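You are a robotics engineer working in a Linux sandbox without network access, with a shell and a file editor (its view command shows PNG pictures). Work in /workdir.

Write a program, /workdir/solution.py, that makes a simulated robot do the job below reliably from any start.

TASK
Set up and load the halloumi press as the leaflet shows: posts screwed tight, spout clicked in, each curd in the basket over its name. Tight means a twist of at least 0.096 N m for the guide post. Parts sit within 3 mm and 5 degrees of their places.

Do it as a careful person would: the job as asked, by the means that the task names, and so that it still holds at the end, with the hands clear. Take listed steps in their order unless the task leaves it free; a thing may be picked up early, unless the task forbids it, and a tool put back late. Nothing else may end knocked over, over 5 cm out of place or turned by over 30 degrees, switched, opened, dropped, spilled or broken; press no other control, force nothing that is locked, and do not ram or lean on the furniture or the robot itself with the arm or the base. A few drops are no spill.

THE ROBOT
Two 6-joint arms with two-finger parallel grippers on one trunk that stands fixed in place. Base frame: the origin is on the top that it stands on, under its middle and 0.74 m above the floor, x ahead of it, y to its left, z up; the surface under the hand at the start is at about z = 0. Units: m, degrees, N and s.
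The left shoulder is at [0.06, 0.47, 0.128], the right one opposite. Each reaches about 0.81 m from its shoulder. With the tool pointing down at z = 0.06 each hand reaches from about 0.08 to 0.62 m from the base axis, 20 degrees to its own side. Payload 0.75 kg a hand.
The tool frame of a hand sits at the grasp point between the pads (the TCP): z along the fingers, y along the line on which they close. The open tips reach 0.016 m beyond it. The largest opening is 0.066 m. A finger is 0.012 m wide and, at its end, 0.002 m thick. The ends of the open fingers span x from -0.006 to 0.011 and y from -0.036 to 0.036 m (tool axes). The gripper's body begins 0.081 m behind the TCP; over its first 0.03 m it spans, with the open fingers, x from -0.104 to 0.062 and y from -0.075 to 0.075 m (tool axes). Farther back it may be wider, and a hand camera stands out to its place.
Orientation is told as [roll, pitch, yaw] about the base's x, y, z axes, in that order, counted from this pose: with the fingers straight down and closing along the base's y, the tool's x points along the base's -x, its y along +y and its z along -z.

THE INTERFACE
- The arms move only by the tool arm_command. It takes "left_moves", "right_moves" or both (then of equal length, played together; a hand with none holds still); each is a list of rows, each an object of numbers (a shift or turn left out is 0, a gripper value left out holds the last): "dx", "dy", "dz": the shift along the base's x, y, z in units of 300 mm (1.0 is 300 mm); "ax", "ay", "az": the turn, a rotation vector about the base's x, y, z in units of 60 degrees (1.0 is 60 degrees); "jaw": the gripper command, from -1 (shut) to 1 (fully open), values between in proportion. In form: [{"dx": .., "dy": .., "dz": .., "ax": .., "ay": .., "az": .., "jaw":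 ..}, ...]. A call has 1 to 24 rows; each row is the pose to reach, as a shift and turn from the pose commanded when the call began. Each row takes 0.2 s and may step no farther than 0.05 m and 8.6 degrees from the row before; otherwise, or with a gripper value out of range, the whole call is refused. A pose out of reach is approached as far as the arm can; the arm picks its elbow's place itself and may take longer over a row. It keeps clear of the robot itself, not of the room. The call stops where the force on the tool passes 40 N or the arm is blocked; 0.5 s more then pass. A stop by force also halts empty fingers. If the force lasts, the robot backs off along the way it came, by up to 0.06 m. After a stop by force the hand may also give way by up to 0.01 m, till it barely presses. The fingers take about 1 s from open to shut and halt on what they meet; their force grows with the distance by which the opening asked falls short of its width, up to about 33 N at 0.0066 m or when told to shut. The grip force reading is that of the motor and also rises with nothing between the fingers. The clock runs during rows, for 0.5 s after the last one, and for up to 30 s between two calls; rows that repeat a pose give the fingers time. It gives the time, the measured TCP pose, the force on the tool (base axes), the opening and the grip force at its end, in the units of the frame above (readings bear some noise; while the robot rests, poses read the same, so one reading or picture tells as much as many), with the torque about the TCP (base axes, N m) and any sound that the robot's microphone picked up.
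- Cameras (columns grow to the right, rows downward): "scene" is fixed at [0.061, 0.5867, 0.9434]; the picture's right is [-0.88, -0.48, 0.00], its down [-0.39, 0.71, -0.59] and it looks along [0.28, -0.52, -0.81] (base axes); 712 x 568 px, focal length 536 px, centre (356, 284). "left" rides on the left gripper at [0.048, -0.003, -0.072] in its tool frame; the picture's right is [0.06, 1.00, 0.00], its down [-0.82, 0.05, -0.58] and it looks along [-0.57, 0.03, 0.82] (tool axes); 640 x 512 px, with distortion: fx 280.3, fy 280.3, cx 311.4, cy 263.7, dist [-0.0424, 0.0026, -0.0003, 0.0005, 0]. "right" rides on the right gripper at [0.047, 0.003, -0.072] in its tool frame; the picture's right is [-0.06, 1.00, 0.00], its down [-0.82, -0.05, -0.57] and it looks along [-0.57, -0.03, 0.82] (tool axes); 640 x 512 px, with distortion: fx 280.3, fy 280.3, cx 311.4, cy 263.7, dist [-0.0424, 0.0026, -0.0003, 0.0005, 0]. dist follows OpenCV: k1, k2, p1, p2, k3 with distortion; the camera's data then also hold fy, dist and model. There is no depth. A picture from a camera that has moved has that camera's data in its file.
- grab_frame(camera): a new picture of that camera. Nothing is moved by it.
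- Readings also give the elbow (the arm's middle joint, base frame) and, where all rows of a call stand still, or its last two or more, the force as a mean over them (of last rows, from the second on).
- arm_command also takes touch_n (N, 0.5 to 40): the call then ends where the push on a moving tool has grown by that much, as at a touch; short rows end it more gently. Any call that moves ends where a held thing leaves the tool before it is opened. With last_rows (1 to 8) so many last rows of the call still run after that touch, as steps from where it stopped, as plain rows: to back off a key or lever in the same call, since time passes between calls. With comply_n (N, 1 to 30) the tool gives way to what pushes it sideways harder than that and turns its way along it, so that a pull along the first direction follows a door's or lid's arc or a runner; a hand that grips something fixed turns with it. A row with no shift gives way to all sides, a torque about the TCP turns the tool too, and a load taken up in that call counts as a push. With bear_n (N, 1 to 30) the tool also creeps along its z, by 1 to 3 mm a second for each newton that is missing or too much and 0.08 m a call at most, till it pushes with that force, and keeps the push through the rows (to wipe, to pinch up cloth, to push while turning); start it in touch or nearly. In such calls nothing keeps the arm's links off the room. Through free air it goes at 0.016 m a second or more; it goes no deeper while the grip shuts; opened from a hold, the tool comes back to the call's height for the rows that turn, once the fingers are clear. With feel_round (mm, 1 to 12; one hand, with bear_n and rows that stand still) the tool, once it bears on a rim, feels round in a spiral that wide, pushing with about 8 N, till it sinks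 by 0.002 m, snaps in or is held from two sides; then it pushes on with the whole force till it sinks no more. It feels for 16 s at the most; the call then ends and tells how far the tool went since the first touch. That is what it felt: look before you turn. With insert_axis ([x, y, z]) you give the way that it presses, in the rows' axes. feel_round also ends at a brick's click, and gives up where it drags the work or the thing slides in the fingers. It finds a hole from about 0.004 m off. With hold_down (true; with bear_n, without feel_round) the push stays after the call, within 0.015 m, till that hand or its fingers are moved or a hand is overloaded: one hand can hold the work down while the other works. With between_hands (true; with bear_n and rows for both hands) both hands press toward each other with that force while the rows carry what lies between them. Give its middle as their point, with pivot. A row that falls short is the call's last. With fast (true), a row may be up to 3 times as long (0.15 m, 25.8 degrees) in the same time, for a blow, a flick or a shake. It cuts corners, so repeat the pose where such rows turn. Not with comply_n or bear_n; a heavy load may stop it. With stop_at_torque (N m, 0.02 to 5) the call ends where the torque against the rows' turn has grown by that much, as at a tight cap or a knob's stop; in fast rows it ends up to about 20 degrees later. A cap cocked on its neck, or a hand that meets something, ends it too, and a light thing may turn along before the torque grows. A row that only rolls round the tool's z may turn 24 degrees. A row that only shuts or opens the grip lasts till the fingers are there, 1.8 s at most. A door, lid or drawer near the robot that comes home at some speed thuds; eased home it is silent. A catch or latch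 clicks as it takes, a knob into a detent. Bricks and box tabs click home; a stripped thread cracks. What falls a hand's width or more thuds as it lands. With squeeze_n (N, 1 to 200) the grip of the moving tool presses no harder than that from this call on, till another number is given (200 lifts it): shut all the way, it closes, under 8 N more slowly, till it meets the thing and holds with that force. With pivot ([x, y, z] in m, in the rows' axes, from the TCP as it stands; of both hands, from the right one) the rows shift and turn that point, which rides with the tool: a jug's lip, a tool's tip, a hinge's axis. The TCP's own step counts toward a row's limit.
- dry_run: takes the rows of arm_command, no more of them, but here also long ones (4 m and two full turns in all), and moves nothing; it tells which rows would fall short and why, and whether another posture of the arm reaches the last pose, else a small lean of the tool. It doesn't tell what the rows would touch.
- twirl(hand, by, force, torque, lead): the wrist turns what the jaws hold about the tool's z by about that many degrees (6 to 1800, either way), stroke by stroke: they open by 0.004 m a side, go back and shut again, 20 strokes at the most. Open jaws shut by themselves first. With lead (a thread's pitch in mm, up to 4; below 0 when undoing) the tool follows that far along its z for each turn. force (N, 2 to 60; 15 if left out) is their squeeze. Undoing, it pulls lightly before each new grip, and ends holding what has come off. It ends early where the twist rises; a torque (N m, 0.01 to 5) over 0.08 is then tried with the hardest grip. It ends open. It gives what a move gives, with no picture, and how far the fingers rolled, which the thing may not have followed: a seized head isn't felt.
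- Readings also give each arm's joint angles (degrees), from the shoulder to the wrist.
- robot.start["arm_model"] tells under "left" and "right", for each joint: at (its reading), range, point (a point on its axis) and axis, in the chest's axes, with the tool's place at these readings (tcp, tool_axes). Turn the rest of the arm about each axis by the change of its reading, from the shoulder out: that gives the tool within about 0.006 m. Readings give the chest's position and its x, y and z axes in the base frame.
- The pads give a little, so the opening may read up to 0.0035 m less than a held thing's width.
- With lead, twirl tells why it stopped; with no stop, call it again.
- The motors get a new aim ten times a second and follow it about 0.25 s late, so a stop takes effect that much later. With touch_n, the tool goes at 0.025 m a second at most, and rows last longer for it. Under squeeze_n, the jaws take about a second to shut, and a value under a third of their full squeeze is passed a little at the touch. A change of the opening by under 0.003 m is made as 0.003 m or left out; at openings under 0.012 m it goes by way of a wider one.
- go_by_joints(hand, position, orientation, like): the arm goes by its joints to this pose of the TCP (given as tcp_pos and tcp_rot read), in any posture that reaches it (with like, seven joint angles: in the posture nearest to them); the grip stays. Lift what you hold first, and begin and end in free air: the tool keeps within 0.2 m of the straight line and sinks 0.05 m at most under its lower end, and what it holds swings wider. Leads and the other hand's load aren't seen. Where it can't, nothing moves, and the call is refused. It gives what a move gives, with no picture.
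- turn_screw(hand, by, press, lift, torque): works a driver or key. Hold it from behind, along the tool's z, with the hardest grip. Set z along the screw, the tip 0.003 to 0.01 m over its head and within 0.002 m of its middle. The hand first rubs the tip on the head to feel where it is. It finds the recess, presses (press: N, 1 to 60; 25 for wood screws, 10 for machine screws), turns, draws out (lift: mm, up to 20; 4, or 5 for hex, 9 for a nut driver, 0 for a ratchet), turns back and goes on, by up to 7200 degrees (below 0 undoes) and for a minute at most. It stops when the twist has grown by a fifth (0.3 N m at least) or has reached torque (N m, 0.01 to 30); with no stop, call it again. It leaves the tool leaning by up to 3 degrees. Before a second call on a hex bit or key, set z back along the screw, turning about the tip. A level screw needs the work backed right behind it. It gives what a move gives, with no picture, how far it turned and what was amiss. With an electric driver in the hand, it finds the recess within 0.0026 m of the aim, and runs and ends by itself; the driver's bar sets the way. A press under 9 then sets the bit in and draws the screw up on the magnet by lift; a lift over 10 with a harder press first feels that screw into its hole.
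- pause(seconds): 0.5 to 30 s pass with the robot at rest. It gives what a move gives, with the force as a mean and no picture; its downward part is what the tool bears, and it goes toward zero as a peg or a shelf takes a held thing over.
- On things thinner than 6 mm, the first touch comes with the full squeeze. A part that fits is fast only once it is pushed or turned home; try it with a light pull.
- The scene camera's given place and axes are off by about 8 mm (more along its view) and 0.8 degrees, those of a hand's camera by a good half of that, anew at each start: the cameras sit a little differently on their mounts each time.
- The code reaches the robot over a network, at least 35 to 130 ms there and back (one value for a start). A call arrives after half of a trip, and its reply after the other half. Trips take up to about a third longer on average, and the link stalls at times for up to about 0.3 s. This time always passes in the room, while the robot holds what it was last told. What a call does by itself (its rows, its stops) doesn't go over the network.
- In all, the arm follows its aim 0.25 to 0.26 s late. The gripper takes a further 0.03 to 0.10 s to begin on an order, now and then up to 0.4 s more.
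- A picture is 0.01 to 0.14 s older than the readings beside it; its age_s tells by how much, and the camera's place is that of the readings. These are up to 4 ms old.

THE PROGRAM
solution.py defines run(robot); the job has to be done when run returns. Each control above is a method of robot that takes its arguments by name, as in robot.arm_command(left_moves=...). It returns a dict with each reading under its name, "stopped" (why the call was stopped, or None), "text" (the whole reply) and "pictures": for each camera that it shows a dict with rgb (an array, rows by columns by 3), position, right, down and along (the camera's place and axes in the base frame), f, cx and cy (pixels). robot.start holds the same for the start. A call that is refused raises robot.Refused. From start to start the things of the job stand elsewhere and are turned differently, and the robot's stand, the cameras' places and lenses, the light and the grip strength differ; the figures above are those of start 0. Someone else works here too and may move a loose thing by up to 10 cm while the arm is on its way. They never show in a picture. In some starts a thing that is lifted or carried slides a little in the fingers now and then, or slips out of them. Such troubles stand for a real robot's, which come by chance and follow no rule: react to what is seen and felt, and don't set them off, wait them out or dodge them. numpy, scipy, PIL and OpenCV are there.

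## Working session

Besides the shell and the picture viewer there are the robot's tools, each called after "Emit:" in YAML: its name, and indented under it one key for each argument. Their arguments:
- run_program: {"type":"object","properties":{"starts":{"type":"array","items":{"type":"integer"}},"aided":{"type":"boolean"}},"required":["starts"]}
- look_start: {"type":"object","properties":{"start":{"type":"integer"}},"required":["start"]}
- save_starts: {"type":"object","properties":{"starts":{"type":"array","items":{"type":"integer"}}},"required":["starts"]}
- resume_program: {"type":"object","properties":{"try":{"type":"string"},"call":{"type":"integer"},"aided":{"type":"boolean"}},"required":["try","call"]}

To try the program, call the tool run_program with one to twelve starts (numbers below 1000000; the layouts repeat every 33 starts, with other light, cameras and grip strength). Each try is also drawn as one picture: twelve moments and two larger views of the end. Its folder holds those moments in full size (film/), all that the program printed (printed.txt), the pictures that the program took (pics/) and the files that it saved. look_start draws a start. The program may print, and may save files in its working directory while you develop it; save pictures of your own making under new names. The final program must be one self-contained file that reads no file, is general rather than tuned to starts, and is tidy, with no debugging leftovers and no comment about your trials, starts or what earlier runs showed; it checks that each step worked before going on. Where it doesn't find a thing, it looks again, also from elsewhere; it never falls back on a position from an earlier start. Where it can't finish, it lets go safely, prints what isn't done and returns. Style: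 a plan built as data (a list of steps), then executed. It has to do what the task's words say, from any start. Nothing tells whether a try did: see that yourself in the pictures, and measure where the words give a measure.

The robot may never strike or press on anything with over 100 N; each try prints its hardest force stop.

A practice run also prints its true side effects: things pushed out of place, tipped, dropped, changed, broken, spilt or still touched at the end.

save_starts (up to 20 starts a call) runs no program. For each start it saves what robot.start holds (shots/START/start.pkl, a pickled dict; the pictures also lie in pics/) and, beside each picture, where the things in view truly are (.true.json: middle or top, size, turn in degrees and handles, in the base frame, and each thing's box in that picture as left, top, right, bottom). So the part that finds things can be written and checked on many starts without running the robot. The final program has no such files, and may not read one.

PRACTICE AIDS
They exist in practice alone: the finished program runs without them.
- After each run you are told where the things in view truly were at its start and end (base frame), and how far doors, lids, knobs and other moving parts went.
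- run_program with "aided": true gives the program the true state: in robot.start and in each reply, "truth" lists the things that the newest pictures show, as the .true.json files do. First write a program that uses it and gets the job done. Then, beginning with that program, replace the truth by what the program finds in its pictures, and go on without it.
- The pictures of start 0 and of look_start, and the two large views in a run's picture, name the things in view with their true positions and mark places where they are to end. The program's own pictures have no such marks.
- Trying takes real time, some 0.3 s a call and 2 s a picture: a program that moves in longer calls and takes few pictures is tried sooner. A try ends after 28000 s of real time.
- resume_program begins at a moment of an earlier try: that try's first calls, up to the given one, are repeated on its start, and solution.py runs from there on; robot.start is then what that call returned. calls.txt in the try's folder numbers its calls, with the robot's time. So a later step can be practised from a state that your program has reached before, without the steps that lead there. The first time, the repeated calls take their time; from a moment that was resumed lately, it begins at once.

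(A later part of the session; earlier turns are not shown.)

```bash
cd /workdir && cat src/c_sight.py
```

```text
# ------------------------------------------------------- pictures and fitting

OPPONENT = np.array([[0.3, 0.5, 0.2], [1.2, -1.2, 0.0], [0.5, 0.5, -1.0]], np.float32)
TINT = np.array([[0.3, 0.5, 0.2], [1, -1, 0], [0, 1, -1]], np.float32)
NEAR_PLANE = 0.01


@dataclass(eq=False)
class Thing:
    kind: str
    pose: np.ndarray
    flavour: str = ""
    placed: bool = False
    lost: bool = False

    @property
    def shape(self):
        return SHAPES[self.kind]

    @property
    def centre(self):
        return apply(self.pose, self.shape.centre)

    @property
    def turns(self):
        """Whether a turn about the upright changes its look."""
        return self.kind in ("beam", "spout") or lean(self.pose) % np.pi > 45 * DEG


class Assembly:
    """The edges and triangles of things that move as one, in the frame of the first."""

    def __init__(self, things):
        parts = [(thing.shape, inverse(things[0].pose) @ thing.pose) for thing in things]
        self.points = np.concatenate([apply(T, shape.points) for shape, T in parts])
        self.triangles = np.concatenate([apply(T, shape.triangles) for shape, T in parts])
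        self.tangents = np.concatenate([shape.tangents @ T[:3, :3].T for shape, T in parts])
        self.normals = np.concatenate([shape.normals @ T[:3, :3].T for shape, T in parts])
        self.crease = np.concatenate([shape.crease for shape, _ in parts])
        self.rough = np.concatenate([shape.rough for shape, _ in parts])
        self.centre = things[0].shape.centre
        self.radius = norm(self.points - self.centre).max()


class View:
    """One picture of a hand's camera. Its place follows the arm's present calibration."""

    def __init__(self, arm, picture, told_pose):
        self.arm, self.told_pose, self.opening, self.rgb = arm, told_pose, arm.opening, picture["rgb"]
        self.focal = np.array([picture["f"], picture.get("fy", picture["f"])])
        self.centre = np.array([picture["cx"], picture["cy"]])
        self.dist = np.array(picture.get("dist", np.zeros(5)), float)
        self.size = np.array(self.rgb.shape[1::-1])
        self.colour = cv2.GaussianBlur(self.rgb.astype(np.float32), (0, 0), 0.6) @ OPPONENT.T
        self.locate()

    def locate(self):
        self.reading = backward(self.arm.told_shoulder, self.told_pose @ inverse(self.arm.told_mount))
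        self.stand_at(self.arm.tool_at(self.reading + self.arm.offsets))

    def stand_at(self, tool):
        self.tool, self.pose = tool, tool @ self.arm.mount
        self.eye = self.pose[:3, 3]

    def project(self, points):
        local = (points - self.eye) @ self.pose[:3, :3]
        flat = local[..., :2] / np.maximum(local[..., 2:], 1e-3)
        x, y = np.moveaxis(flat.clip(-2.2, 2.2), -1, 0)
        r = x * x + y * y
        k1, k2, p1, p2, k3 = self.dist
        gain = 1 + r * (k1 + r * (k2 + r * k3))
        return np.stack([x * gain + 2 * p1 * x * y + p2 * (r + 2 * x * x),
                         y * gain + 2 * p2 * x * y + p1 * (r + 2 * y * y)], -1) * self.focal + self.centre

    def undistort(self, pixels):
        K = np.array([[self.focal[0], 0, self.centre[0]], [0, self.focal[1], self.centre[1]], [0, 0, 1]])
        return cv2.undistortPoints(np.asarray(pixels, float).reshape(-1, 1, 2), K, self.dist)[:, 0]

    def inside(self, pixels, border=4):
        return ((pixels > border) & (pixels < self.size - 1 - border)).all(-1)

    def sample(self, pixels, image=None):
        image = self.colour if image is None else image
        return cv2.remap(image, pixels.astype(np.float32), None, cv2.INTER_LINEAR, borderMode=cv2.BORDER_REPLICATE)

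    def finger_poses(self):
        return {side: self.tool @ pose((0, side * self.opening / 2, 0)) for side in FINGERS}

    def clear_mask(self):
        """1 where the fingers don't cover the picture."""
        mask = np.ones(self.rgb.shape[:2], np.uint8)
        for side, T in self.finger_poses().items():
            for loft in FINGERS[side].lofts:
                cv2.fillConvexPoly(mask, cv2.convexHull(self.project(apply(T, loft)).astype(np.int32)), 0)
        return cv2.erode(mask, np.ones((7, 7), np.uint8))

    def shows(self, points):
        """The pixels of a grid of points, and whether each lies in the picture, clear of the fingers."""
        pixels = self.project(points)
        ahead = (points - self.eye) @ self.pose[:3, 2] > NEAR_PLANE
        return pixels, ahead & self.inside(pixels) & (self.sample(pixels, self.clear_mask()) > 0)

    def tint(self, pixels):
        """Lightness, redness and yellowness, against those of the table top."""
        return np.log(self.sample(pixels, self.rgb).astype(np.float32) + 10) @ TINT.T - self.arm.table_tint

    def hidden(self, points, bodies):
        """Which points lie behind one of the bodies, given as (shape, pose)."""
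        rays = points - self.eye
        reach = norm(rays)
        rays = rays / reach[:, None]
        hidden = np.zeros(len(points), bool)
        for shape, T in bodies:
            middle = apply(T, shape.centre) - self.eye
            along = (rays @ middle).clip(0, reach)
            near = np.flatnonzero(norm(middle - rays * along[:, None]) < shape.radius)
            if len(near):
                corners = apply(T, shape.triangles) - self.eye
                sides = np.cross(corners, np.roll(corners, -1, 1))
                volume = (sides[:, 0] * corners[:, 2]).sum(1)
                sides, volume = sides[volume < 0], volume[volume < 0]
                share = (rays[near] @ sides.reshape(-1, 3).T).reshape(len(near), -1, 3)
                hit = (share <= 0).all(2) & (share.sum(2) * (reach[near, None] - MM) < volume)
                hidden[near] |= hit.any(1)
        return hidden

    def outline(self, shape, T, others=(), most=400):
        """Indices of the shape's edge samples that this picture should show."""
        facing = np.einsum("nkd,nd->nk", shape.normals, apply(inverse(T), self.eye) - shape.points) > 0
        index = np.flatnonzero((facing[:, 0] != facing[:, 1]) | (shape.crease & facing.any(1)))
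        points = apply(T, shape.points[index])
        index = index[self.inside(self.project(points)) & ((points - self.eye) @ self.pose[:3, 2] > NEAR_PLANE)]
        index = index[::1 + len(index) // (2 * most)]
        bodies = [(shape, T), *[(FINGERS[s], F) for s, F in self.finger_poses().items()],
                  *[(other.shape, other.pose) for other in others]]
        return index[~self.hidden(apply(T, shape.points[index]), bodies)]

    def across(self, points, tangents):
        """Pixels of edge samples, the edges' normals there, and pixels moved along these per metre."""
        pixels = self.project(points)
        slopes = np.stack([self.project(points + 1e-4 * axis) - pixels for axis in np.eye(3)], -1) / 1e-4
        normals = unit(np.einsum("nkd,nd->nk", slopes, tangents))[:, ::-1] * [1, -1]
        return pixels, normals, np.einsum("nk,nkd->nd", normals, slopes)

    def edge_strength(self, pixels, normals, reach):
        """Edge contrast, in 0..1, at half-pixel steps from -reach to reach across each edge."""
        steps = np.arange(-2 * reach - 2, 2 * reach + 3) / 2
        line = pixels[:, None] + normals[:, None] * steps[:, None]
        along = normals[:, None, ::-1] * [1.2, -1.2]
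        profile = (self.sample(line - along) + self.sample(line) + self.sample(line + along)) / 3
        slope = norm(profile[:, 3:-1] - profile[:, 1:-3]) / (profile[:, 2:-2, 0] + 30)
        return slope / (slope + 0.06)

    def find_edges(self, pixels, normals, reach):
        """The offset of the nearest clear edge across each sample, and its contrast."""
        strength = self.edge_strength(pixels, normals, reach)
        left, mid, right = strength[:, :-2], strength[:, 1:-1], strength[:, 2:]
        offsets = np.arange(1 - 2 * reach, 2 * reach) / 2
        merit = ((mid >= left) & (mid > right)) * mid ** 2 * np.exp(-(offsets / reach) ** 2)
        pick = np.arange(len(pixels)), merit.argmax(1)
        fine = (left - right)[pick] / np.minimum(4 * (left - 2 * mid + right)[pick], -1e-6)
        return offsets[pick[1]] + fine.clip(-0.25, 0.25), mid[pick] * (merit[pick] > 0)


def lattice(play, radius, most=6000):
    """Evenly spaced twists from minus to plus each column of play, and the step between them at that radius."""
    sizes, step = norm(play[:3].T) + radius * norm(play[3:].T), 0.8 * MM
    while np.prod(2 * np.rint(sizes / step) + 1) > most:
        step *= 1.1
    steps = [np.arange(-n, n + 1) / max(n, 1) for n in np.rint(sizes / step)]
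    return np.stack(np.meshgrid(*steps), -1).reshape(-1, 6) @ play.T, step


def search(shape, T, views, play, others):
    """The nudge of T, within the play, that lays the most edges on edges in the pictures."""
    twists, step = lattice(play, 0.6 * shape.radius)
    scores = np.zeros(len(twists))
    for view in views:
        index = view.outline(shape, T, others, 120)
        if len(index) < 10:
            continue
        points = apply(T, shape.points[index])
        pixels, normals, slopes = view.across(points, shape.tangents[index] @ T[:3, :3].T)
        moves = twists @ np.c_[slopes, np.cross(points - T[:3, 3], slopes)].T
        reach = int(min(np.abs(moves).max(), 60)) + 2
        width = 1 + 2 * int(np.median(norm(slopes) * (step / 2 + shape.rough[index])))
        strength = cv2.blur(cv2.dilate(view.edge_strength(pixels, normals, reach), np.ones((1, width))), (width + 2, 1))
        steps = np.rint(2 * (moves + reach)).astype(int).clip(0, 4 * reach)
        scores += strength[np.arange(len(index)), steps].sum(1)
    return nudged(T, twists[scores.argmax()])


def refine(shape, T, views, doubt, others):
    """Least-squares fit of the pose to the pictures' edges.

    The columns of doubt are the twists by which the pose may be off.
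    Gives the pose and the share of the expected edges that were found there.
    """
    prior, stiffness = T, np.linalg.inv(doubt @ doubt.T + 1e-12 * np.eye(6))
    for round_, reach in enumerate((4, 3, 2, 2)):
        if round_ % 2 == 0:
            outlines = [view.outline(shape, T, others) for view in views]
        if sum(map(len, outlines)) < 15:
            return T, 0.0
        samples = []
        for view, index in zip(views, outlines):
            if len(index):
                points = apply(T, shape.points[index])
                pixels, normals, slopes = view.across(points, shape.tangents[index] @ T[:3, :3].T)
                stray = shape.rough[index] * norm(slopes)
                samples.append((np.c_[slopes, np.cross(points - T[:3, 3], slopes)], stray,
                                *view.find_edges(pixels, normals, reach + round(np.median(stray)))))
        rows, stray, offsets, contrast = map(np.concatenate, zip(*samples))
        step, error = np.zeros(6), twist_between(T, prior)
        for _ in range(4):
            miss = offsets - rows @ step
            weight = contrast ** 2 / (1 + 4 * stray ** 2) / (1 + (miss / (0.3 * reach + 2 * stray)) ** 2) ** 2
            step = np.linalg.solve((rows.T * weight) @ rows + stiffness,
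                                   (rows.T * weight) @ offsets + stiffness @ error)
        T = nudged(T, step)
        found = float(np.mean((np.abs(miss) < np.hypot(1, 1.5 * stray)) * np.clip(contrast / 0.4, 0, 1) ** 2))
    return T, found


def best_fit(shape, T, views, play, doubt, others):
    """The fit that starts from T, or from the best of its nudges where that comes out clearly better."""
    near, far = [refine(shape, start, views, doubt, others) for start in (T, search(shape, T, views, play, others))]
    return far if far[1] > near[1] + 0.04 else near


def spread_of(x=0.0, y=0.0, z=0.0, roll=0.0, pitch=0.0, yaw=0.0, axes=np.eye(3), pivot=np.zeros(3)):
    """Twists, as columns, of so many millimetres along the axes and degrees about them, round the pivot."""
    twists = np.block([[axes, np.cross(pivot, axes.T).T], [np.zeros((3, 3)), axes]])
    return twists * np.r_[np.array([x, y, z]) * MM, np.array([roll, pitch, yaw]) * DEG]
```

```bash
cd /workdir && cat src/d_arm.py src/e_calibration.py
```

```text
# ----------------------------------------------------------------------- arms

WEIGHTS = 9.81 * np.array([0, 0, 0.86, 0, 0.51, 0.65])
COMPLIANCE = np.array([0, 0.17, 0.15, 0.6, 0.4, 0]) * DEG
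FRICTION = np.array([0.27, 0.2, 0.25, 0.03, 0.08, 0.05]) * DEG
FRICTION_PER_SAG = 0.3
WAKE_UP = np.array([0, 0, 0, 0, 0, 0.9]) * DEG
WIDEST = 0.066
ROW_SHIFT, ROW_TURN = 0.03, 6 * DEG
PATH_ROWS = 18


def camera_pose(picture):
    return pose(picture["position"], orthonormal(np.c_[picture["right"], picture["down"], picture["along"]]))


class Arm:
    """One arm, in true angles and poses. Its moves make up for the sag and friction of its joints."""

    def __init__(self, robot, hand):
        model, chest = robot.start["arm_model"][hand], np.array(robot.start["chest position"])
        self.robot, self.hand = robot, hand
        self.shoulder = self.told_shoulder = np.round(chest + model["point"][1], 3)
        self.offsets, self.load, self.jaw, self.mounts_seen = np.zeros(6), 0.0, WIDEST, []
        self.friction, self.table_tint = FRICTION, np.zeros(3, np.float32)
        self.read(robot.start)
        self.mount = self.told_mount = inverse(self.tool) @ camera_pose(robot.start["pictures"][hand])
        self.command = self.reading + self.sag(self.reading)

    def read(self, reply):
        axes = Rotation.from_euler("xyz", reply[self.hand + "_tcp_rot"], degrees=True).as_matrix() @ tool_axes(0)
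        self.reading = backward(self.told_shoulder, pose(reply[self.hand + "_tcp_pos"], axes))
        self.opening = reply[self.hand + "_gripper_width"]
        self.reply = reply

    @property
    def q(self):
        return self.reading + self.offsets

    @property
    def tool(self):
        return self.tool_at(self.q)

    def tool_at(self, q):
        return forward(self.shoulder, q)[0]

    def angles_for(self, T):
        """The joint angles of a tool pose, or None where the arm can't take it."""
        q = backward(self.shoulder, T)
        return q if within_limits(q) else None

    def line(self, A, B):
        """Joint angles along the straight line from A to B, or None where it leaves the arm's reach."""
        twist = twist_between(A, B)
        count = 2 + int(max(norm(twist[:3]) / 0.008, norm(twist[3:]) / (3 * DEG)))
        path = np.array([backward(self.shoulder, nudged(A, twist * share)) for share in np.linspace(0, 1, count)])
        return path if within_limits(path[1:], 5 * DEG) and np.abs(np.diff(path, axis=0)).max() < 30 * DEG else None

    @property
    def holding(self):
        return self.jaw == 0 and self.opening > 5 * MM

    @property
    def twist(self):
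        """The torque on the tool about the upright, with the joints' friction."""
        return self.reply[self.hand + "_moment"][2]

    def sag(self, q):
        """By how much the command has to lead the joints so that they bear the arm and its load."""
        T, points, axes = forward(self.shoulder, q)
        levers = np.cross(axes[:, None], np.vstack([points, T[:3, 3]]) - points[:, None])[..., 2]
        return COMPLIANCE * (np.triu(levers) @ np.r_[WEIGHTS, self.load])

    def send(self, commands, **options):
        start, rows = forward(self.shoulder, self.command)[0], []
        jump = twist_between(start, forward(self.shoulder, commands[0])[0])
        lead_in = np.linspace(self.command, commands[0], 2 + int(norm(jump[:3]) / 0.04 + norm(jump[3:]) / (8 * DEG)))
        for command in [*lead_in[1:], *commands[1:]]:
            twist = twist_between(start, forward(self.shoulder, command)[0]) / np.repeat([0.3, 60 * DEG], 3)
            rows.append(dict(zip(("dx", "dy", "dz", "ax", "ay", "az"), twist.tolist()), jaw=2 * self.jaw / WIDEST - 1))
        try:
            self.read(self.robot.arm_command(**{self.hand + "_moves": rows}, **options))
        except self.robot.Refused as refusal:
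            raise Trouble(f"a move of the {self.hand} arm was refused: {refusal}")
        self.command = self.reading + self.sag(self.reading) if self.reply["stopped"] else commands[-1]

    def drive(self, targets, free=True, relax=True):
        """One call through the targets. After a move through free air, the miss corrects the next commands."""
        start, targets, way, commands = self.reading, targets - self.offsets, np.zeros(6), []
        for q, step in zip(targets, np.diff([start, *targets], axis=0)):
            way, sag = np.where(np.abs(step) > 0.01 * DEG, np.sign(step), way), self.sag(q)
            commands.append(q + sag + way * (self.friction + FRICTION_PER_SAG * np.abs(sag)))
        rest = targets[-1] + sag
        self.send(commands + [commands[-1] + WAKE_UP, commands[-1] - WAKE_UP, rest + WAKE_UP, rest] * relax)
        if self.reply["stopped"]:
            raise Trouble(f"the {self.hand} arm was stopped: {self.reply['stopped']}")
        if free:
            miss, slid = targets[-1] - self.reading, np.abs(targets[-1] - start) > DEG
            self.command = self.command - 0.4 * np.abs(way) * miss
            self.friction = np.clip(self.friction + 0.1 * slid * way * miss, 0, 3 * FRICTION)

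    def follow(self, path, pace=1.0, free=True):
        """Runs along a path of joint angles, easing in and out."""
        path = np.array(path)
        tools = [self.tool_at(q) for q in path]
        twists = np.array([twist_between(a, b) for a, b in zip(tools, tools[1:])])
        rows = np.maximum(norm(twists[:, :3]) / ROW_SHIFT, norm(twists[:, 3:]) / ROW_TURN)
        clock = np.r_[0, np.cumsum(rows / pace + 1e-6)]
        calls = int(clock[-1] / (PATH_ROWS - 3)) + 1
        span = clock[-1] / calls
        speeds = np.ones(int(span) + 1) if span < 2 else np.r_[0.3, 0.7, np.ones(int(span) - 1), 0.6, 0.25, 0.08]
        for call in range(calls):
            times = span * (call + np.cumsum(speeds) / speeds.sum())
            self.drive(np.array([np.interp(times, clock, joint) for joint in path.T]).T, free)

    def glide(self, T, pace=1.0, free=True):
        path = self.line(self.tool, T)
        if path is None:
            raise Trouble(f"the {self.hand} arm has no straight way there")
        self.follow(path, pace, free)

    def miss(self, T, tip):
        """The twist that would take the tool to T, with its shift measured at the tip, a point of the tool."""
        return twist_between(self.tool @ pose(tip), T @ pose(tip))

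    def inch(self, T, tip, arc, free=True):
        """A step of a few millimetres. The wrist stands in for the sticky waist and elbow where it can."""
        tool, points, axes = forward(self.shoulder, self.q)
        weights = np.repeat([1, 0.02], 3)
        slopes, miss = np.c_[np.cross(axes, apply(tool, tip) - points), axes], self.miss(T, tip)
        for moving in ([1, 3, 4, 5], [0, 1, 3, 4, 5], [1, 2, 3, 4, 5], [0, 1, 2, 3, 4, 5]):
            step = np.zeros(6)
            step[moving] = np.linalg.lstsq((slopes[moving] * weights).T, miss * weights, rcond=1e-3)[0]
            if norm((miss - step @ slopes)[3:]) < 0.75 * arc:
                break
        self.drive(self.q + step * [[0.6], [1]], free)

    def settle(self, T, tip, within=0.8 * MM, arc=1.2 * DEG):
        """Corrects the pose in free air till the tip is off by no more than that, or twice as much in height."""
        for _ in range(7):
            miss = self.miss(T, tip)
            if norm(miss[:3] * [1, 1, 0.5]) < within and norm(miss[3:]) < arc:
                return
            if norm(miss[:3]) > 6 * MM or norm(miss[3:]) > 3 * DEG:
                self.glide(T, 0.3)
            else:
                self.inch(T, tip, arc)

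    def grip(self, opening, squeeze=200):
        self.jaw = float(np.clip(opening, 0, WIDEST))
        self.send([self.command] * 3, squeeze_n=squeeze)

    def press(self, force):
        """Bears down where the tool stands, harder and harder, till a click is heard. Tells whether one was."""
        q, load = self.q, self.load
        for self.load in -np.arange(10, force + 1, 5):
            self.drive(q[None], free=False)
            clicked = any(sound in self.reply["text"] for sound in ("snap", "click"))
            if clicked:
                break
        self.load = load
        return clicked

    def look(self):
        picture = self.robot.grab_frame(camera=self.hand)["pictures"][self.hand]
        told_tool = forward(self.told_shoulder, self.reading)[0]
        self.mounts_seen.append(inverse(told_tool) @ camera_pose(picture))
        return View(self, picture, camera_pose(picture))


# ---------------------------------------------------------------- calibration
# Joint offsets and camera mounts, by bundle adjustment of features that several pictures share.

ARM_DOUBT = np.r_[[2 * DEG] * 6, [8 * MM] * 3, [0.5 * DEG] * 3]
PICTURE_DOUBT = np.repeat([0.2 * MM, 0.03 * DEG], 3)
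TABLE_DOUBT = 3 * MM


def features_of(view):
    sift = cv2.SIFT_create(1500, contrastThreshold=0.015, enable_precise_upscale=True)
    marks, looks = sift.detectAndCompute(cv2.cvtColor(view.rgb, cv2.COLOR_RGB2GRAY), view.clear_mask())
    if len(marks) < 2:
        return np.zeros((2, 2)), np.zeros((2, 128), np.float32)
    return view.undistort([mark.pt for mark in marks]), np.sqrt(looks / looks.sum(1, keepdims=True))


def matches_between(first, second):
    distance = np.sqrt(2 - 2 * (first[1] @ second[1].T).clip(0, 1))
    nearest, ranked = distance.argmin(1), np.partition(distance, 1, axis=1)
    mutual = distance.argmin(0)[nearest] == np.arange(len(nearest))
    kept = np.flatnonzero(mutual & (ranked[:, 0] < 0.8 * ranked[:, 1]))
    if len(kept) >= 15:
        agree = cv2.findEssentialMat(first[0][kept], second[0][nearest[kept]], np.eye(3), cv2.USAC_MAGSAC, 0.999, 0.003)[1]
        if agree is not None and agree.sum() >= 15:
            return np.c_[kept, nearest[kept]][agree[:, 0] > 0]
    return np.zeros((0, 2), int)


def feature_tracks(views):
    """For each sighting of a shared feature: the picture, the feature, and its ray in the camera's axes."""
    features = [features_of(view) for view in views]
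    first = np.cumsum([0] + [len(rays) for rays, _ in features])
    stances = np.array([np.r_[view.eye + 0.2 * view.pose[:3, 2], 0.1 * view.pose[:3, 2]] for view in views])
    pairs = {tuple(sorted((i, j))) for i, stance in enumerate(stances) for j in norm(stances - stance).argsort()[1:15]}
    links = np.vstack([matches_between(features[i], features[j]) + first[[i, j]] for i, j in sorted(pairs)])
    graph = sparse.coo_matrix((np.ones(len(links)), links.T), shape=(first[-1],) * 2)
    track = sparse.csgraph.connected_components(graph, directed=False)[1]
    picture = np.repeat(np.arange(len(views)), np.diff(first))
    sightings = np.bincount(track)
    pictures = np.bincount(np.unique(np.c_[track, picture], axis=0)[:, 0])
    kept = ((sightings >= 2) & (sightings == pictures))[track]
    rays = np.vstack([rays for rays, _ in features])
    return picture[kept], np.unique(track[kept], return_inverse=True)[1], rays[kept]


def sums_by(index, values):
    sums = np.zeros((index.max() + 1, *values.shape[1:]))
    np.add.at(sums, index, values)
    return sums


def triangulate(cameras, track, rays):
    ways = unit(np.einsum("nij,nj->ni", cameras[:, :3, :3], np.c_[rays, np.ones(len(rays))]))
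    across = np.eye(3) - ways[:, :, None] * ways[:, None]
    return np.linalg.solve(sums_by(track, across) + 1e-9 * np.eye(3), sums_by(track, across @ cameras[:, :3, 3:]))[..., 0]


def calibrate(arms, views):
    """Sets each arm's offsets and mount, with the table at z = 0. Gives the median error in pixels."""
    for arm in arms:
        seen = [twist_between(arm.told_mount, mount) for mount in arm.mounts_seen]
        arm.told_mount = nudged(arm.told_mount, np.median(seen, 0))
    for view in views:
        view.locate()
    picture, track, rays = feature_tracks(views)
    doubt = np.r_[np.tile(ARM_DOUBT, len(arms)), np.tile(PICTURE_DOUBT, len(views)), TABLE_DOUBT]
    errors, size = np.zeros(len(doubt)), 6 * len(views)
    for k, arm in enumerate(arms):
        errors[12 * k:12 * k + 12] = np.r_[arm.offsets, twist_between(arm.told_mount, arm.mount)]
    for round_, scale in enumerate([30, 20, 10, 10, 5, 5, 3, 2, 1, 1, 0.6, 0.5, 0.5, 0.5, 0.5, 0.5]):
        cameras, chain = [], np.c_[np.zeros((size, 12 * len(arms))), np.eye(size), np.arange(size) % 6 == 2]
        for i, view in enumerate(views):
            at = 12 * arms.index(view.arm)
            tool, points, axes = forward(view.arm.told_shoulder + errors[-1] * UP, view.reading + errors[at:at + 6])
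            camera = tool @ nudged(view.arm.told_mount, errors[at + 6:at + 12])
            cameras.append(nudged(camera, errors[12 * len(arms) + 6 * i:][:6]))
            chain[6 * i:6 * i + 6, at:at + 12] = np.c_[np.c_[np.cross(axes, camera[:3, 3] - points), axes].T,
                                                       np.kron(np.eye(2), tool[:3, :3])]
        cameras = np.array(cameras)[picture]
        if round_ in (0, 2, 4, 6):
            marks = triangulate(cameras, track, rays)
        reach = marks[track] - cameras[:, :3, 3]
        local = np.einsum("nji,nj->ni", cameras[:, :3, :3], reach)
        depth = local[:, 2:].clip(0.02)
        miss = (local[:, :2] / depth - rays) * views[0].focal
        weight = ((0.04 < depth) & (depth < 1.5)) / np.hypot(1, norm(miss)[:, None] / scale) / max(0.6 * scale, 0.3)
        by_mark = np.concatenate([np.broadcast_to(np.eye(2), (len(rays), 2, 2)), -(local[:, :2] / depth)[..., None]], 2)
        by_mark = by_mark @ cameras[:, :3, :3].transpose(0, 2, 1) * (weight * views[0].focal / depth)[..., None]
        slopes = np.concatenate([-by_mark, np.cross(by_mark, reach[:, None]), by_mark], 2)
        columns = np.c_[6 * picture[:, None] + np.arange(6), size + 3 * track[:, None] + np.arange(3)]
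        jacobian = sparse.csr_matrix((slopes.ravel(), np.repeat(columns, 2, 0).ravel(), np.arange(2 * len(rays) + 1) * 9))
        hessian, gradient = (jacobian.T @ jacobian).tocsr(), jacobian.T @ (miss * weight).ravel()
        blocks = sums_by(track, by_mark.transpose(0, 2, 1) @ by_mark) + 100 * np.eye(3)
        if round_ >= 10:
            height = marks[:, 2]
            sure = (np.linalg.inv(blocks)[:, 2, 2] < (2 * MM) ** 2) & (np.abs(height) < (8 if round_ < 13 else 3) * MM)
            pull = sure / (MM ** 2 + height ** 2)
            blocks[:, 2, 2] += pull
            gradient[size + 2::3] += pull * height
        loose = sparse.bsr_matrix((np.linalg.inv(blocks), np.arange(len(marks)), np.arange(len(marks) + 1))).tocsr()
        coupling = hessian[:size, size:]
        reduced = (hessian[:size, :size] - coupling @ loose @ coupling.T).toarray()
        step = -np.linalg.solve(chain.T @ reduced @ chain + np.diag(doubt ** -2),
                                chain.T @ (gradient[:size] - coupling @ (loose @ gradient[size:])) + errors / doubt ** 2)
        errors += step
        marks -= (loose @ (gradient[size:] + coupling.T @ (chain @ step))).reshape(-1, 3)
    for k, arm in enumerate(arms):
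        arm.offsets, arm.mount = errors[12 * k:12 * k + 6], nudged(arm.told_mount, errors[12 * k + 6:12 * k + 12])
        arm.shoulder = arm.told_shoulder + errors[-1] * UP
    for view in views:
        view.locate()
    return float(np.median(norm(miss)))
```

```bash
cd /workdir && cat src/f_finding.py
```

```text
# -------------------------------------------------------------------- finding

@dataclass
class Looks:
    """How a kind of thing rests on the table and shows from above."""
    count: int
    rest: np.ndarray
    levels: tuple
    yaws: np.ndarray
    play: dict
    tints: list


def yaws_of(step, span=360):
    return np.arange(0, span, step) * DEG


LYING_POST = pose((0, 0, 16.4 * MM), about_y(93.9 * DEG))
CURD_TINTS = {"plain": (0.5, -0.23, -0.31), "mint": (0.45, -0.29, -0.08), "chilli": (0.35, 0.03, -0.02)}
LOOKS = {
    "board": Looks(1, pose(), (88, 10), yaws_of(3), dict(x=8, y=8, yaw=3), [(0.17, 0, 0.08)]),
    "leaflet": Looks(1, pose(), (4,), np.arange(-30, 31, 3) * DEG, dict(x=8, y=30, yaw=3), [(0.5, -0.23, -0.31)]),
    "slate": Looks(1, pose(), (4,), yaws_of(3, 180), dict(x=8, y=6, yaw=3), [(-0.25, -0.25, -0.38)]),
    "beam": Looks(1, pose(), (15,), yaws_of(3, 180), dict(x=5, y=8, yaw=2), [(-0.2, 0.04, -0.14)]),
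    "curd": Looks(4, pose(), (45,), yaws_of(360), dict(x=5, y=5), list(CURD_TINTS.values())),
    "cup": Looks(1, pose(), (45,), yaws_of(360), dict(x=5, y=5), [(-0.1, -0.2, -0.3)]),
    "weight": Looks(2, pose(), (32,), yaws_of(360), dict(x=5, y=5), [(-0.55, -0.18, -0.29)]),
    "basket": Looks(4, pose(), (32,), yaws_of(360), dict(x=5, y=5), [(-0.3, -0.09, 0.1)]),
    "follower": Looks(4, pose(), (10, 32), yaws_of(360), dict(x=5, y=5), [(0.22, -0.05, 0.05)]),
    "post": Looks(2, LYING_POST, (15,), yaws_of(6), dict(x=8, y=5, z=1, pitch=1, yaw=5), [(0.0, 0.02, 0.18)]),
    "spout": Looks(1, pose(), (10,), yaws_of(10), dict(x=5, y=5, yaw=8),
                   [(-0.5, 0.36, 0.2), (-0.2, 0.25, 0.1), (0.3, 0.15, 0.0), (0.45, -0.15, -0.2)]),
}
TINT_SPREAD = np.array([0.3, 0.08, 0.1], np.float32)
CELL = 2.5 * MM
LEAST_MERIT = {"leaflet": 0.2, "slate": 0.3, "board": 0.3, "spout": 0.65}
TABLE_TOP = np.array([[-0.05, -0.72], [0.84, 0.72]])


def likeness(tint, kinds):
    """From 0 to 1: how like one of these tints, and how unlike the table's, each tint is."""
    own, table = [np.min([(((tint - np.float32(kind)) / TINT_SPREAD) ** 2).sum(-1) for kind in group], 0)
                  for group in (kinds, [(-0.15, 0, 0), (0.1, 0, 0)])]
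    return (table + 0.2) / (table + 0.6) / (1 + own / 4) ** 2


def learn_table_tint(arm, views):
    grid = np.stack(np.meshgrid(np.arange(0.1, 0.7, 0.02), np.arange(-0.6, 0.6, 0.02), [0.0]), -1)[:, :, 0]
    tints = []
    for view in views:
        pixels, shown = view.shows(grid)
        tints.append(view.tint(pixels)[shown & (norm(grid - view.eye) < 0.5)])
    arm.table_tint = arm.table_tint + np.median(np.vstack(tints), 0)


class TopView:
    """The pictures laid over each other on level planes, in which only edges at that height coincide."""

    def __init__(self, views, area, screens=()):
        self.views, self.corner, self.screens, self.levels = views, area[0], screens, {}
        self.grid = np.stack(np.meshgrid(*[np.arange(*ends, CELL) for ends in area.T]), -1)

    def shadow(self, view, height):
        """Where the screens hide the plane at this height."""
        mask = np.zeros(self.grid.shape[:2], np.uint8)
        for screen in self.screens:
            for loft in screen.shape.lofts:
                corners = apply(screen.pose, loft) - view.eye
                depth = view.eye[2] - height
                if corners[:, 2].max() > -depth:
                    cast = view.eye[:2] + corners[:, :2] * depth / (-corners[:, 2:]).clip(0.02, depth)
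                    cv2.fillConvexPoly(mask, cv2.convexHull(((cast - self.corner) / CELL).astype(np.int32)), 1)
        return mask > 0

    def level(self, millimetres):
        """The mean tint, and the mean edge strength as a vector of twice the edge's angle."""
        if millimetres not in self.levels:
            points = np.dstack([self.grid, np.full(self.grid.shape[:2], millimetres * MM)]).astype(np.float32)
            sums = np.zeros((*points.shape[:2], 6), np.float32)
            for view in self.views:
                pixels, shown = view.shows(points)
                rays = (view.eye - points).astype(np.float32)
                weight = (shown & ~self.shadow(view, millimetres * MM)) * (rays[..., 2] / (rays ** 2).sum(2) ** 1.5) ** 2
                colour = view.sample(pixels)
                dx, dy = [cv2.Sobel(colour, -1, *axis, scale=0.125) / (colour[..., :1] + 30) for axis in ((1, 0), (0, 1))]
                edge = np.dstack([(dx * dx - dy * dy).sum(2), 2 * (dx * dy).sum(2)])
                edge /= norm(edge)[..., None] + 0.03 ** 2
                sums += np.dstack([view.tint(pixels), edge, np.ones_like(weight)]) * weight[..., None]
            means = sums[..., :5] / (sums[..., 5:] + 1)
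            self.levels[millimetres] = means[..., :3], cv2.GaussianBlur(means[..., 3:], (0, 0), 0.8)
        return self.levels[millimetres]

    def candidates(self, kind, count, rest=None):
        """The poses at which the kind's outline and tint match best."""
        shape, looks = SHAPES[kind], LOOKS[kind]
        rest = looks.rest if rest is None else rest
        facing = shape.normals @ rest[2, :3] > 0.05
        shown = (facing[:, 0] != facing[:, 1]) | (shape.crease & facing.any(1))
        points, tangents = apply(rest, shape.points[shown]), shape.tangents[shown] @ rest[:3, :3].T
        gaps = np.abs(points[:, 2:] - np.array(looks.levels) * MM)
        shown = (gaps.min(1) < 9 * MM) & (np.abs(tangents[:, 2]) < 0.7)
        points, tangents, level = points[shown], tangents[shown], gaps.argmin(1)[shown]
        skin = apply(rest, shape.skin)
        skin = skin[np.abs(skin[:, 2] - looks.levels[0] * MM) < 25 * MM]
        middle = skin.mean(0) * [1, 1, 0]
        half = int(norm((np.vstack([points, skin]) - middle)[:, :2]).max() / CELL) + 2

        def correlate(image, places, weights, yaw):
            kernel = np.zeros((2 * half + 1, 2 * half + 1), np.float32)
            cells = np.rint((places - middle) @ about_z(yaw).T / CELL).astype(int) + half
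            np.add.at(kernel, (cells[:, 1], cells[:, 0]), weights)
            return cv2.filter2D(image, -1, kernel, borderType=cv2.BORDER_CONSTANT)

        tint = likeness(self.level(looks.levels[0])[0], looks.tints)
        best, best_yaw = np.zeros((2, *tint.shape))
        for yaw in looks.yaws:
            angles = 2 * (np.arctan2(tangents[:, 1], tangents[:, 0]) + yaw) + np.pi
            edges = sum(correlate(self.level(height)[1][..., i], points[level == k], wave(angles[level == k]), yaw)
                        for k, height in enumerate(looks.levels) for i, wave in enumerate((np.cos, np.sin)))
            score = edges / len(points) * (0.2 + correlate(tint, skin, 1 / len(skin), yaw))
            best, best_yaw = np.maximum(best, score), np.where(score > best, yaw, best_yaw)
        poses = []
        for _ in range(count):
            cell = np.unravel_index(best.argmax(), best.shape)
            for flip in (0, np.pi)[:1 + (kind in ("post", "spout"))]:
                poses.append(pose((*self.grid[cell], 0), about_z(best_yaw[cell] + flip)) @ shifted(rest, -middle))
            best[norm(self.grid - self.grid[cell]) < 0.02] = 0
        return poses


def nearest_views(views, point, count):
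    shown = [view for view in views if view.shows(point[None, None])[1].all()]
    return sorted(shown, key=lambda view: norm(view.eye - point))[:count]


def tints_of(thing, views, others=()):
    """Tints of the thing's skin where the pictures show it."""
    skin = apply(thing.pose, thing.shape.skin[::1 + len(thing.shape.skin) // 400])
    tints = [np.zeros((0, 3))]
    for view in views:
        pixels, shown = view.shows(skin[None])
        shown &= ~view.hidden(skin, [(body.shape, body.pose) for body in (thing, *others)])
        tints.append(view.tint(pixels)[shown])
    return np.vstack(tints)


def merit_of(thing, found, views, others):
    """How well a fitted thing matches the pictures, by the share of its edges that was found and by its tint."""
    tints = tints_of(thing, views, others)
    return found * (0.7 + likeness(tints, LOOKS[thing.kind].tints).mean()) if len(tints) else 0.0


def flavour_of(curd, views, others):
    _, red, yellow = tints_of(curd, nearest_views(views, curd.centre, 4), others).T
    return "mint" if np.percentile(yellow - red, 80) > 0.16 else "chilli" if np.percentile(red, 80) > 0.03 else "plain"


def name_patch(board, y):
    """A grid of points over the name under the ring at y."""
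    across, up = np.meshgrid(np.sign(y) * NAME_Y[abs(y)] + np.arange(-21, 21, 0.5), np.arange(66, 79, 0.5))
    return apply(board.pose, np.dstack([np.full(up.shape, FRONT), across, up]) * MM)


def redness_of_ink(patch, view):
    """How much redder the letters in the patch are than the wood round them."""
    tints = view.tint(view.project(patch)).reshape(-1, 3)
    dark, light = np.array_split(tints[tints[:, 0].argsort()], 4)[::3]
    ink = dark.mean(0) - light.mean(0)
    return ink[1] / max(-ink[0], 0.2)


def share_on_slate(kind, T, others):
    """How much of the thing's underside lies over the slate."""
    skin = apply(T, SHAPES[kind].skin)
    underside = skin[skin[:, 2] < skin[:, 2].min() + 8 * MM]
    return max([np.mean((np.abs(apply(inverse(slate.pose), underside)) < slate.shape.skin.max(0) + 2 * MM)[:, :2].all(1))
                for slate in others if slate.kind == "slate"], default=0.0)


def fit_on_table(kind, T, views, others=()):
    """The thing fitted to the pictures near this pose, and how well it matches them."""
    shape, looks = SHAPES[kind], LOOKS[kind]
    views = nearest_views(views, apply(T, shape.centre), 8 if shape.radius > 0.1 else 4)
    play = looks.play | (dict(z=4, roll=14, pitch=14) if 0 < share_on_slate(kind, T, others) < 0.65 else {})
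    spread = spread_of(**play, axes=about_z(heading(T @ inverse(looks.rest))), pivot=T[:3, :3] @ shape.centre)
    T, found = refine(shape, search(shape, T, views, spread, others), views, spread / 2, others)
    thing = Thing(kind, T)
    return thing, merit_of(thing, found, views, others)


def overlaps(thing, other):
    """Whether the two would take up much the same place on the table."""
    if "slate" in (thing.kind, other.kind) or norm(thing.centre - other.centre) > thing.shape.radius + other.shape.radius:
        return False
    small, large = sorted((thing, other), key=lambda body: body.shape.radius)
    gaps = cKDTree(apply(large.pose, large.shape.skin)[:, :2]).query(apply(small.pose, small.shape.skin)[:, :2])[0]
    return np.mean(gaps < 3 * MM) > 0.4


def find_things(views, wanted, known, area=TABLE_TOP):
    """Looks for the wanted numbers of each kind among the known things. Gives those that it is sure of."""
    screens = [thing for thing in known if thing.kind in ("board", "leaflet", "slate")]
    top, fits, found = TopView(views, area, screens), [], []
    for kind, count in wanted.items():
        for T in top.candidates(kind, count + 4):
            raised = SLATE_TOP * MM * min(1, 2 * share_on_slate(kind, T, screens))
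            fits.append(fit_on_table(kind, shifted(T, raised * UP), views, screens))
    for thing, merit in sorted(fits, key=lambda fit: -fit[1]):
        taken = sum(other.kind == thing.kind for other in found) == wanted[thing.kind]
        if merit > LEAST_MERIT.get(thing.kind, 0.45) and not taken and not any(overlaps(thing, other) for other in known + found):
            found.append(thing)
    for curd in (thing for thing in found if thing.kind == "curd"):
        curd.flavour = flavour_of(curd, views, [other for other in known + found if other is not curd])
    return found
```

```bash
cd /workdir && cat src/g_planning.py
```

```text
# ------------------------------------------------------------------- planning

@dataclass
class Hold:
    """A point of a thing that the pads close on, so far from the fingertips, with the tool headed one of these ways.
    The fingers come to it open by the gap beyond its width."""
    point: tuple
    width: float
    depth: float
    yaws: tuple = (0,)
    cost: float = 0.0
    gap: float = 22.0


@dataclass
class Handling:
    """Squeeze and weight are in newtons. The gates are the heights over its place, in millimetres, at which
    the thing has to be well aimed, and it may come to rest by the slack above its place. It comes down at a slant
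    along its own x, and looks alike in so many turns. Where its place doesn't guide it, the hand has to centre it."""
    holds: list
    squeeze: float
    weight: float
    gates: tuple
    slack: float = 2.5
    slant: float = 0.0
    symmetry: int = 24
    guided: bool = True


ANY_YAW = tuple(range(0, 360, 15))
HANDLING = {
    "post": Handling([Hold((0, 0, 45), 18, 7), Hold((0, 0, 75), 18, 7, cost=0.5),
                      *[Hold((0, 0, z), 18, 5, cost=3, gap=12) for z in (32, 65, 100)]], 200, 1.0, (14,), 6.5, symmetry=48),
    "cup": Handling([Hold((0, 0, 41), 50, 12)], 10, 0.6, (10,)),
    "spout": Handling([Hold((12, 0, 13), 23.6, 5, (0, 180))], 200, 0.2, (23, 8), 2.8, 0.12, 1),
    "basket": Handling([Hold((0, 0, 32), 56, 12)], 12, 0.2, (9,), guided=False),
    "curd": Handling([Hold((0, 0, 42), 48, 7)], 4, 0.7, (38,), guided=False),
    "follower": Handling([Hold((0, 0, 23), 17.5, 9)], 20, 0.15, (5,), guided=False),
    "beam": Handling([*[Hold((0, y, 12), 36, 7, (90, 270), abs(y) / 30) for y in (-40, -20, 0, 20, 40)],
                      *[Hold((0, y, 38), 12, 14, ANY_YAW, 3) for y in (-PEG_Y, PEG_Y)]], 200, 1.2, (53,), symmetry=2),
    "weight": Handling([Hold((0, 0, 22), 50, 12)], 200, 4.0, (44,)),
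}
FINGERTIP = np.array([2.5, 0, 16.5]) * MM
LIFT, HOVER, STANDOFF, CRUISING_HEIGHT = 25 * MM, 10 * MM, 58 * MM, 62 * MM
EASY_LOW = np.array([-100, -70, 62, -70, 40, -135]) * DEG
EASY_HIGH = np.array([100, 55, 150, 70, 105, 135]) * DEG
MARGINS = (2, 5, 10, 18, 30)
FINGER_CROWDING = np.array([np.inf, 2, 0.8, 0.3, 0.1, 0])
BODY_CROWDING = np.array([np.inf, np.inf, 4, 1.2, 0.3, 0])
FOREARM = np.array([(0, 0, -45), (35, 0, -25), (-35, 0, -25), (0, 35, -25), (0, -35, -25)]) * MM
NO_CARGO = np.zeros((0, 3))
PARKED = (-15, 0.25, 0.3, 0, 0, 0)
WAYS_OUT = np.array([(0, 0, 40), (30, 0, 15), (-30, 0, 15), (0, 30, 15), (0, -30, 15)]) * MM
RISES = np.outer([90, 150, 230], UP) * MM
COST_OF_A_LEG = 4
STROKE_STEP, STROKE_OPENING, STROKE_PINCH = 5, 38 * MM, np.array([0, 0, 7]) * MM


def stance(arm, inward, radius, height, tilt, sway, roll):
    """Joint angles of a pose that is given round the arm's own base, alike for both arms."""
    side = SIDE[arm.hand]
    outward = about_z(-side * inward * DEG)
    axes = outward @ about_x(side * sway * DEG) @ tool_axes(0, tilt * DEG) @ about_z(side * roll * DEG)
    return backward(arm.shoulder, pose(arm.shoulder * [1, 1, 0] + outward @ [radius, 0, height], axes))


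def strain(q):
    """0 for an easy posture, more toward the joints' limits, and endless beyond them."""
    share = np.maximum((EASY_LOW - q) / (EASY_LOW - JOINT_LOW), (q - EASY_HIGH) / (JOINT_HIGH - EASY_HIGH)).clip(0)
    return np.where(share < 1, 3 * share ** 2, np.inf).sum(-1)


def standoff(T):
    return shifted(T, STANDOFF * unit(UP - T[..., :3, 2]))


def hand_points(opening):
    """The skin of the fingers and that of the rest of the gripper, in the tool's axes."""
    fingers = np.vstack([shape.skin + [0, side * opening / 2, 0] for side, shape in FINGERS.items()])
    blade = fingers[:, 2] > -40 * MM
    return fingers[blade], np.vstack([fingers[~blade][::3], GRIPPER_BODY.skin])


class Relief:
    """Height maps of all that stands on the table, each widened by one of the margins."""
    CORNER, SIZE = np.array([-0.15, -1.0]), np.array([1050, 2000])

    def __init__(self, things):
        skin = np.vstack([FIXTURES.skin, *[apply(thing.pose, thing.shape.skin) for thing in things]])
        heights = np.zeros(self.SIZE, np.int16)
        np.maximum.at(heights.reshape(-1), self.cells(skin), np.rint(skin[:, 2] / MM).astype(np.int16))
        heights[int((TABLE_TOP[1, 0] - self.CORNER[0]) / MM):] = 2000
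        self.layers = []
        for margin, step in zip(MARGINS, np.diff([0, *MARGINS])):
            heights = cv2.dilate(heights, cv2.getStructuringElement(cv2.MORPH_ELLIPSE, (2 * step + 1,) * 2))
            self.layers.append(heights.reshape(-1) + margin // 2)

    def cells(self, points):
        x, y = [((points[..., i] - self.CORNER[i]) / MM).astype(int).clip(0, self.SIZE[i] - 1) for i in (0, 1)]
        return x * self.SIZE[1] + y

    def room(self, points):
        """How many of the margins each set of points keeps."""
        cells, heights = self.cells(points), points[..., 2] / MM
        row, column = np.nonzero(heights < self.layers[-1][cells])
        kept = sum(heights[row, column] >= layer[cells[row, column]] for layer in self.layers)
        room = np.full(len(points), len(MARGINS))
        np.minimum.at(room, row, kept)
        return room

    def crowding(self, arm, q, opening, cargo=NO_CARGO):
        """The cost of how near each posture brings the arm and its cargo to anything."""
        T, joints, _ = forward(arm.shoulder, q)
        fingers, body = hand_points(opening)
        forearm = np.linspace(joints[:, 2], joints[:, 4], 12, axis=1)[:, :, None] + FOREARM
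        body = np.concatenate([apply(T, body), forearm.reshape(len(q), -1, 3)], 1)
        return FINGER_CROWDING[self.room(apply(T, np.vstack([fingers, cargo])))] + BODY_CROWDING[self.room(body)]

    def add_crowding(self, costs, arm, q, opening):
        """Adds to the costs that are finite the crowding of their postures."""
        finite = np.flatnonzero(np.isfinite(costs))
        for batch in np.split(finite, range(100, len(finite), 100)) if len(finite) else ():
            costs[batch] += self.crowding(arm, q[batch], opening)


@dataclass
class Grasp:
    """The tool's pose in the thing's frame, and the point of the tool at which the pads touch."""
    tool: np.ndarray
    pinch: np.ndarray
    width: float
    opening: float
    cost: float = 0.0


@functools.cache
def grasps_of(kind):
    """For each of the kind's holds, the grasps in which only the pads touch it."""
    skin, groups = cKDTree(SHAPES[kind].skin), []
    for hold in HANDLING[kind].holds:
        pinch, grasps = FINGERTIP - hold.depth * MM * UP, []
        for yaw, tilt in itertools.product(hold.yaws, range(-132, 133, 6) if kind == "post" else range(-32, 57, 8)):
            tool = pose(np.array(hold.point) * MM, tool_axes(yaw * DEG, tilt * DEG)) @ pose(-pinch)
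            grasp = Grasp(tool, pinch, hold.width * MM, min((hold.width + hold.gap) * MM, WIDEST), hold.cost)
            gaps = [skin.query(apply(tool, points), distance_upper_bound=0.01)[0].min()
                    for points in hand_points(grasp.opening)]
            if gaps[0] > 2 * MM and gaps[1] > 7 * MM:
                grasps.append(grasp)
        groups.append(grasps)
    return [grasps for grasps in groups if grasps]


def grasp_costs(arm, kind, T, relief, rise):
    """For each grasp of a thing at T: its cost, and the turn about the thing's own axis that it is best made with."""
    count, costs = HANDLING[kind].symmetry, []
    spins = pose(rotation=about_z(np.arange(count) * 2 * np.pi / count))
    for grasps in grasps_of(kind):
        tools = (T @ spins @ np.array([grasp.tool for grasp in grasps])[:, None]).reshape(-1, 4, 4)
        q = backward(arm.shoulder, np.stack([tools, shifted(tools, rise * UP), standoff(tools)]))
        cost = strain(q).max(0) + (lean(-tools) / (40 * DEG)) ** 2 + (tools[:, 2, 1] / 0.25) ** 2 + grasps[0].cost / 2
        cost[(np.ptp(q, axis=0).max(1) > 60 * DEG) | (cost > 15)] = np.inf
        relief.add_crowding(cost, arm, q[0], grasps[0].opening)
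        costs.append(cost.reshape(len(grasps), count))
    costs = np.vstack(costs)
    return costs.min(1), spins[costs.argmin(1)]


@dataclass
class Leg:
    """One carry: the arm takes the thing with this grasp and sets it down at the target."""
    arm: Arm
    grasp: Grasp
    target: np.ndarray
    final: bool
    cost: float


def free_spots(kind, relief, most=36):
    """Poses at which a thing may be set down on the way, with the most room round it."""
    rests = [pose(rotation=about_z(yaw)) @ LOOKS[kind].rest for yaw in yaws_of(45 if len(LOOKS[kind].yaws) > 1 else 360)]
    rests = [shifted(rest, -apply(rest, SHAPES[kind].centre) * [1, 1, 0]) for rest in rests] + [pose()] * (kind == "post")
    grid = np.stack(np.meshgrid(np.arange(0.06, 0.7, 0.015), np.arange(-0.5, 0.5, 0.015), [0.0]), -1).reshape(-1, 3)
    awkward = np.abs(grid[:, 1]) + 0.5 * np.abs(grid[:, 0] - 0.2)
    spots = []
    for rest in rests:
        outline = apply(rest, SHAPES[kind].skin[::1 + len(SHAPES[kind].skin) // 200]) * [1, 1, 0]
        cost = BODY_CROWDING[relief.room(grid[:, None] + outline + 15 * MM * UP)] + 4 * awkward
        cost[relief.room(grid[:, None] + outline + 4 * MM * UP) < 2] = np.inf
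        for _ in range(max(most // len(rests), 8)):
            if np.isfinite(cost.min()):
                spots.append(shifted(rest, grid[cost.argmin()]))
                cost[norm(grid - grid[cost.argmin()]) < 0.06] = np.inf
    return spots


def first_leg(arms, thing, goal, relief, spots=()):
    """The first carry of the cheapest way to the goal, straight or over some of the spots."""
    kind, poses = thing.kind, [goal, thing.pose, *spots]
    grasps = [(arm, grasp) for arm in arms for group in grasps_of(kind) for grasp in group]
    rises = [HANDLING[kind].gates[0] * MM + HOVER] + [LIFT] * (len(poses) - 1)
    costs, spins = zip(*[map(np.concatenate, zip(*[grasp_costs(arm, kind, T, relief, rise) for arm in arms]))
                         for T, rise in zip(poses, rises)])
    legs = np.array([cost + np.array(costs) for cost in costs])
    total, towards = sparse.csgraph.dijkstra(legs.min(2) + COST_OF_A_LEG, indices=0, return_predecessors=True)
    if not np.isfinite(total[1]):
        return Leg(None, None, None, False, np.inf)
    stop = towards[1]
    best = legs[1, stop].argmin()
    arm, grasp = grasps[best]
    return Leg(arm, replace(grasp, tool=spins[1][best] @ grasp.tool),
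               poses[stop] @ spins[stop][best] @ inverse(spins[1][best]), stop == 0, total[1])


def best_stroke(arms, axis, relief):
    """The arm, the tool's poses round the upright post and their pinch, for the best clockwise stroke."""
    options, steps = [], len(yaws_of(STROKE_STEP))
    spins = pose(rotation=about_z(-yaws_of(STROKE_STEP)))
    for arm, height, tilt in itertools.product(arms, (60, 85, 105), range(-60, 61, 10)):
        stroke = spins @ pose(height * MM * UP, tool_axes(0, tilt * DEG)) @ pose(-STROKE_PINCH)
        q = backward(arm.shoulder, axis @ stroke)
        cost = strain(q) + (tilt / 50) ** 2 + abs(height - 85) / 100
        cost += 0.2 * strain(backward(arm.shoulder, standoff(axis @ stroke)))
        cost[np.abs(q - np.roll(q, 1, 0)).max(1) > 3 * STROKE_STEP * DEG] = np.inf
        relief.add_crowding(cost, arm, q, STROKE_OPENING)
        for sweep in (40, 60, 80, 100, 120, 160, 200, 240):
            windows = (np.arange(steps)[:, None] + np.arange(sweep // STROKE_STEP + 1)) % steps
            worst = cost[windows].max(1)
            options.append((worst.min() + 400 / sweep, arm, stroke[windows[worst.argmin()]]))
    cost, arm, stroke = min(options, key=lambda option: option[0])
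    if not np.isfinite(cost):
        raise Trouble("no hand can turn the post")
    return arm, stroke


def route(arm, goal, relief, cargo=NO_CARGO):
    """Stretches of joint angles that lead from the arm's posture to the goal, clear of everything."""
    ends, parked = np.array([arm.q, goal]), stance(arm, *PARKED)
    tools = arm.tool_at(ends)
    raised = np.array([*[shifted(tools, shift) for shift in (*WAYS_OUT, *RISES)], standoff(tools)])
    stops = [*backward(arm.shoulder, raised, np.minimum(ends[:, 2], 45 * DEG)), [np.r_[q[0], parked[1:5], q[5]] for q in ends]]
    stops = np.vstack([ends, np.vstack(stops).clip(JOINT_LOW, JOINT_HIGH)])
    lengths = np.abs((stops[:, None] - stops) * [1, 1, 1, 0.5, 0.5, 0.3]).max(2)
    costs, paths = lengths + 0.15, {}
    ways_out = [{0, 2 + 2 * i} for i in range(len(WAYS_OUT))]
    while True:
        total, towards = sparse.csgraph.dijkstra(costs, indices=1, return_predecessors=True)
        if not np.isfinite(total[0]):
            raise Trouble(f"the {arm.hand} arm has no clear way")
        chain = [0]
        while chain[-1] != 1:
            chain.append(towards[chain[-1]])
        links = list(zip(chain, chain[1:]))
        if all(link in paths for link in links):
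            return [paths[link] for link in links]
        for a, b in set(links) - set(paths):
            paths[a, b] = np.linspace(stops[a], stops[b], 4 + int(lengths[a, b] / (1.2 * DEG)))
            paths[b, a] = paths[a, b][::-1]
            tools = arm.tool_at(paths[a, b])
            low = apply(tools[1:], np.vstack([FINGERTIP, cargo]))[..., 2].min(1) < CRUISING_HEIGHT
            crowding = relief.crowding(arm, paths[a, b][1:-1], arm.opening, cargo)
            crowding = crowding.clip(0, 30 if {a, b} in ways_out else np.inf)
            costs[a, b] = costs[b, a] = costs[a, b] + 20 * norm(np.diff(tools[:, :2, 3], axis=0)) @ low + crowding.sum()


def viewpoints(arms, points, relief, count, distance, facing=UP):
    """Arms and postures from which the points are seen, from that side and in several directions."""
    rng, middle, options = np.random.default_rng(0), points.mean(0), []
    for arm in arms if count else ():
        yaw, tilt, roll, down, aside, reach = rng.uniform([-180, 0, -180, 2, -25, 0.8], [180, 70, 180, 20, 25, 1.4], (4000, 6)).T
        axes = tool_axes(yaw * DEG, tilt * DEG) @ about_z(roll * DEG)
        sight = axes @ about_y(-down * DEG) @ about_x(aside * DEG) @ UP
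        eyes = middle - sight * distance * reach[:, None]
        q = backward(arm.shoulder, pose(eyes - axes @ arm.mount[:3, 3], axes))
        cost = strain(q) + 2 * reach + 0.5 / (-sight @ facing).clip(1e-3) ** 2 + (aside / 30) ** 2
        best = cost.argsort()[:300]
        q, sight, eyes, cost = q[best], sight[best], eyes[best], cost[best]
        rays = points + (eyes[:, None] - points) * np.linspace(0.08, 1, 40)[:, None, None, None]
        cost += 10 * (rays[..., 2] / MM < relief.layers[0][relief.cells(rays)]).any(0).mean(1)
        relief.add_crowding(cost, arm, q, WIDEST)
        options += zip(cost, [arm] * len(q), q, sight)
    chosen = []
    for _ in range(count):
        def cost_of(option):
            return option[0] + sum(4 * max(0, 1 - norm(option[3] - other[3]) / 0.6) for other in chosen)
        chosen.append(min(options, key=cost_of))
    return sorted([(arm, q) for cost, arm, q, _ in chosen if np.isfinite(cost)], key=lambda option: option[0].hand)
```

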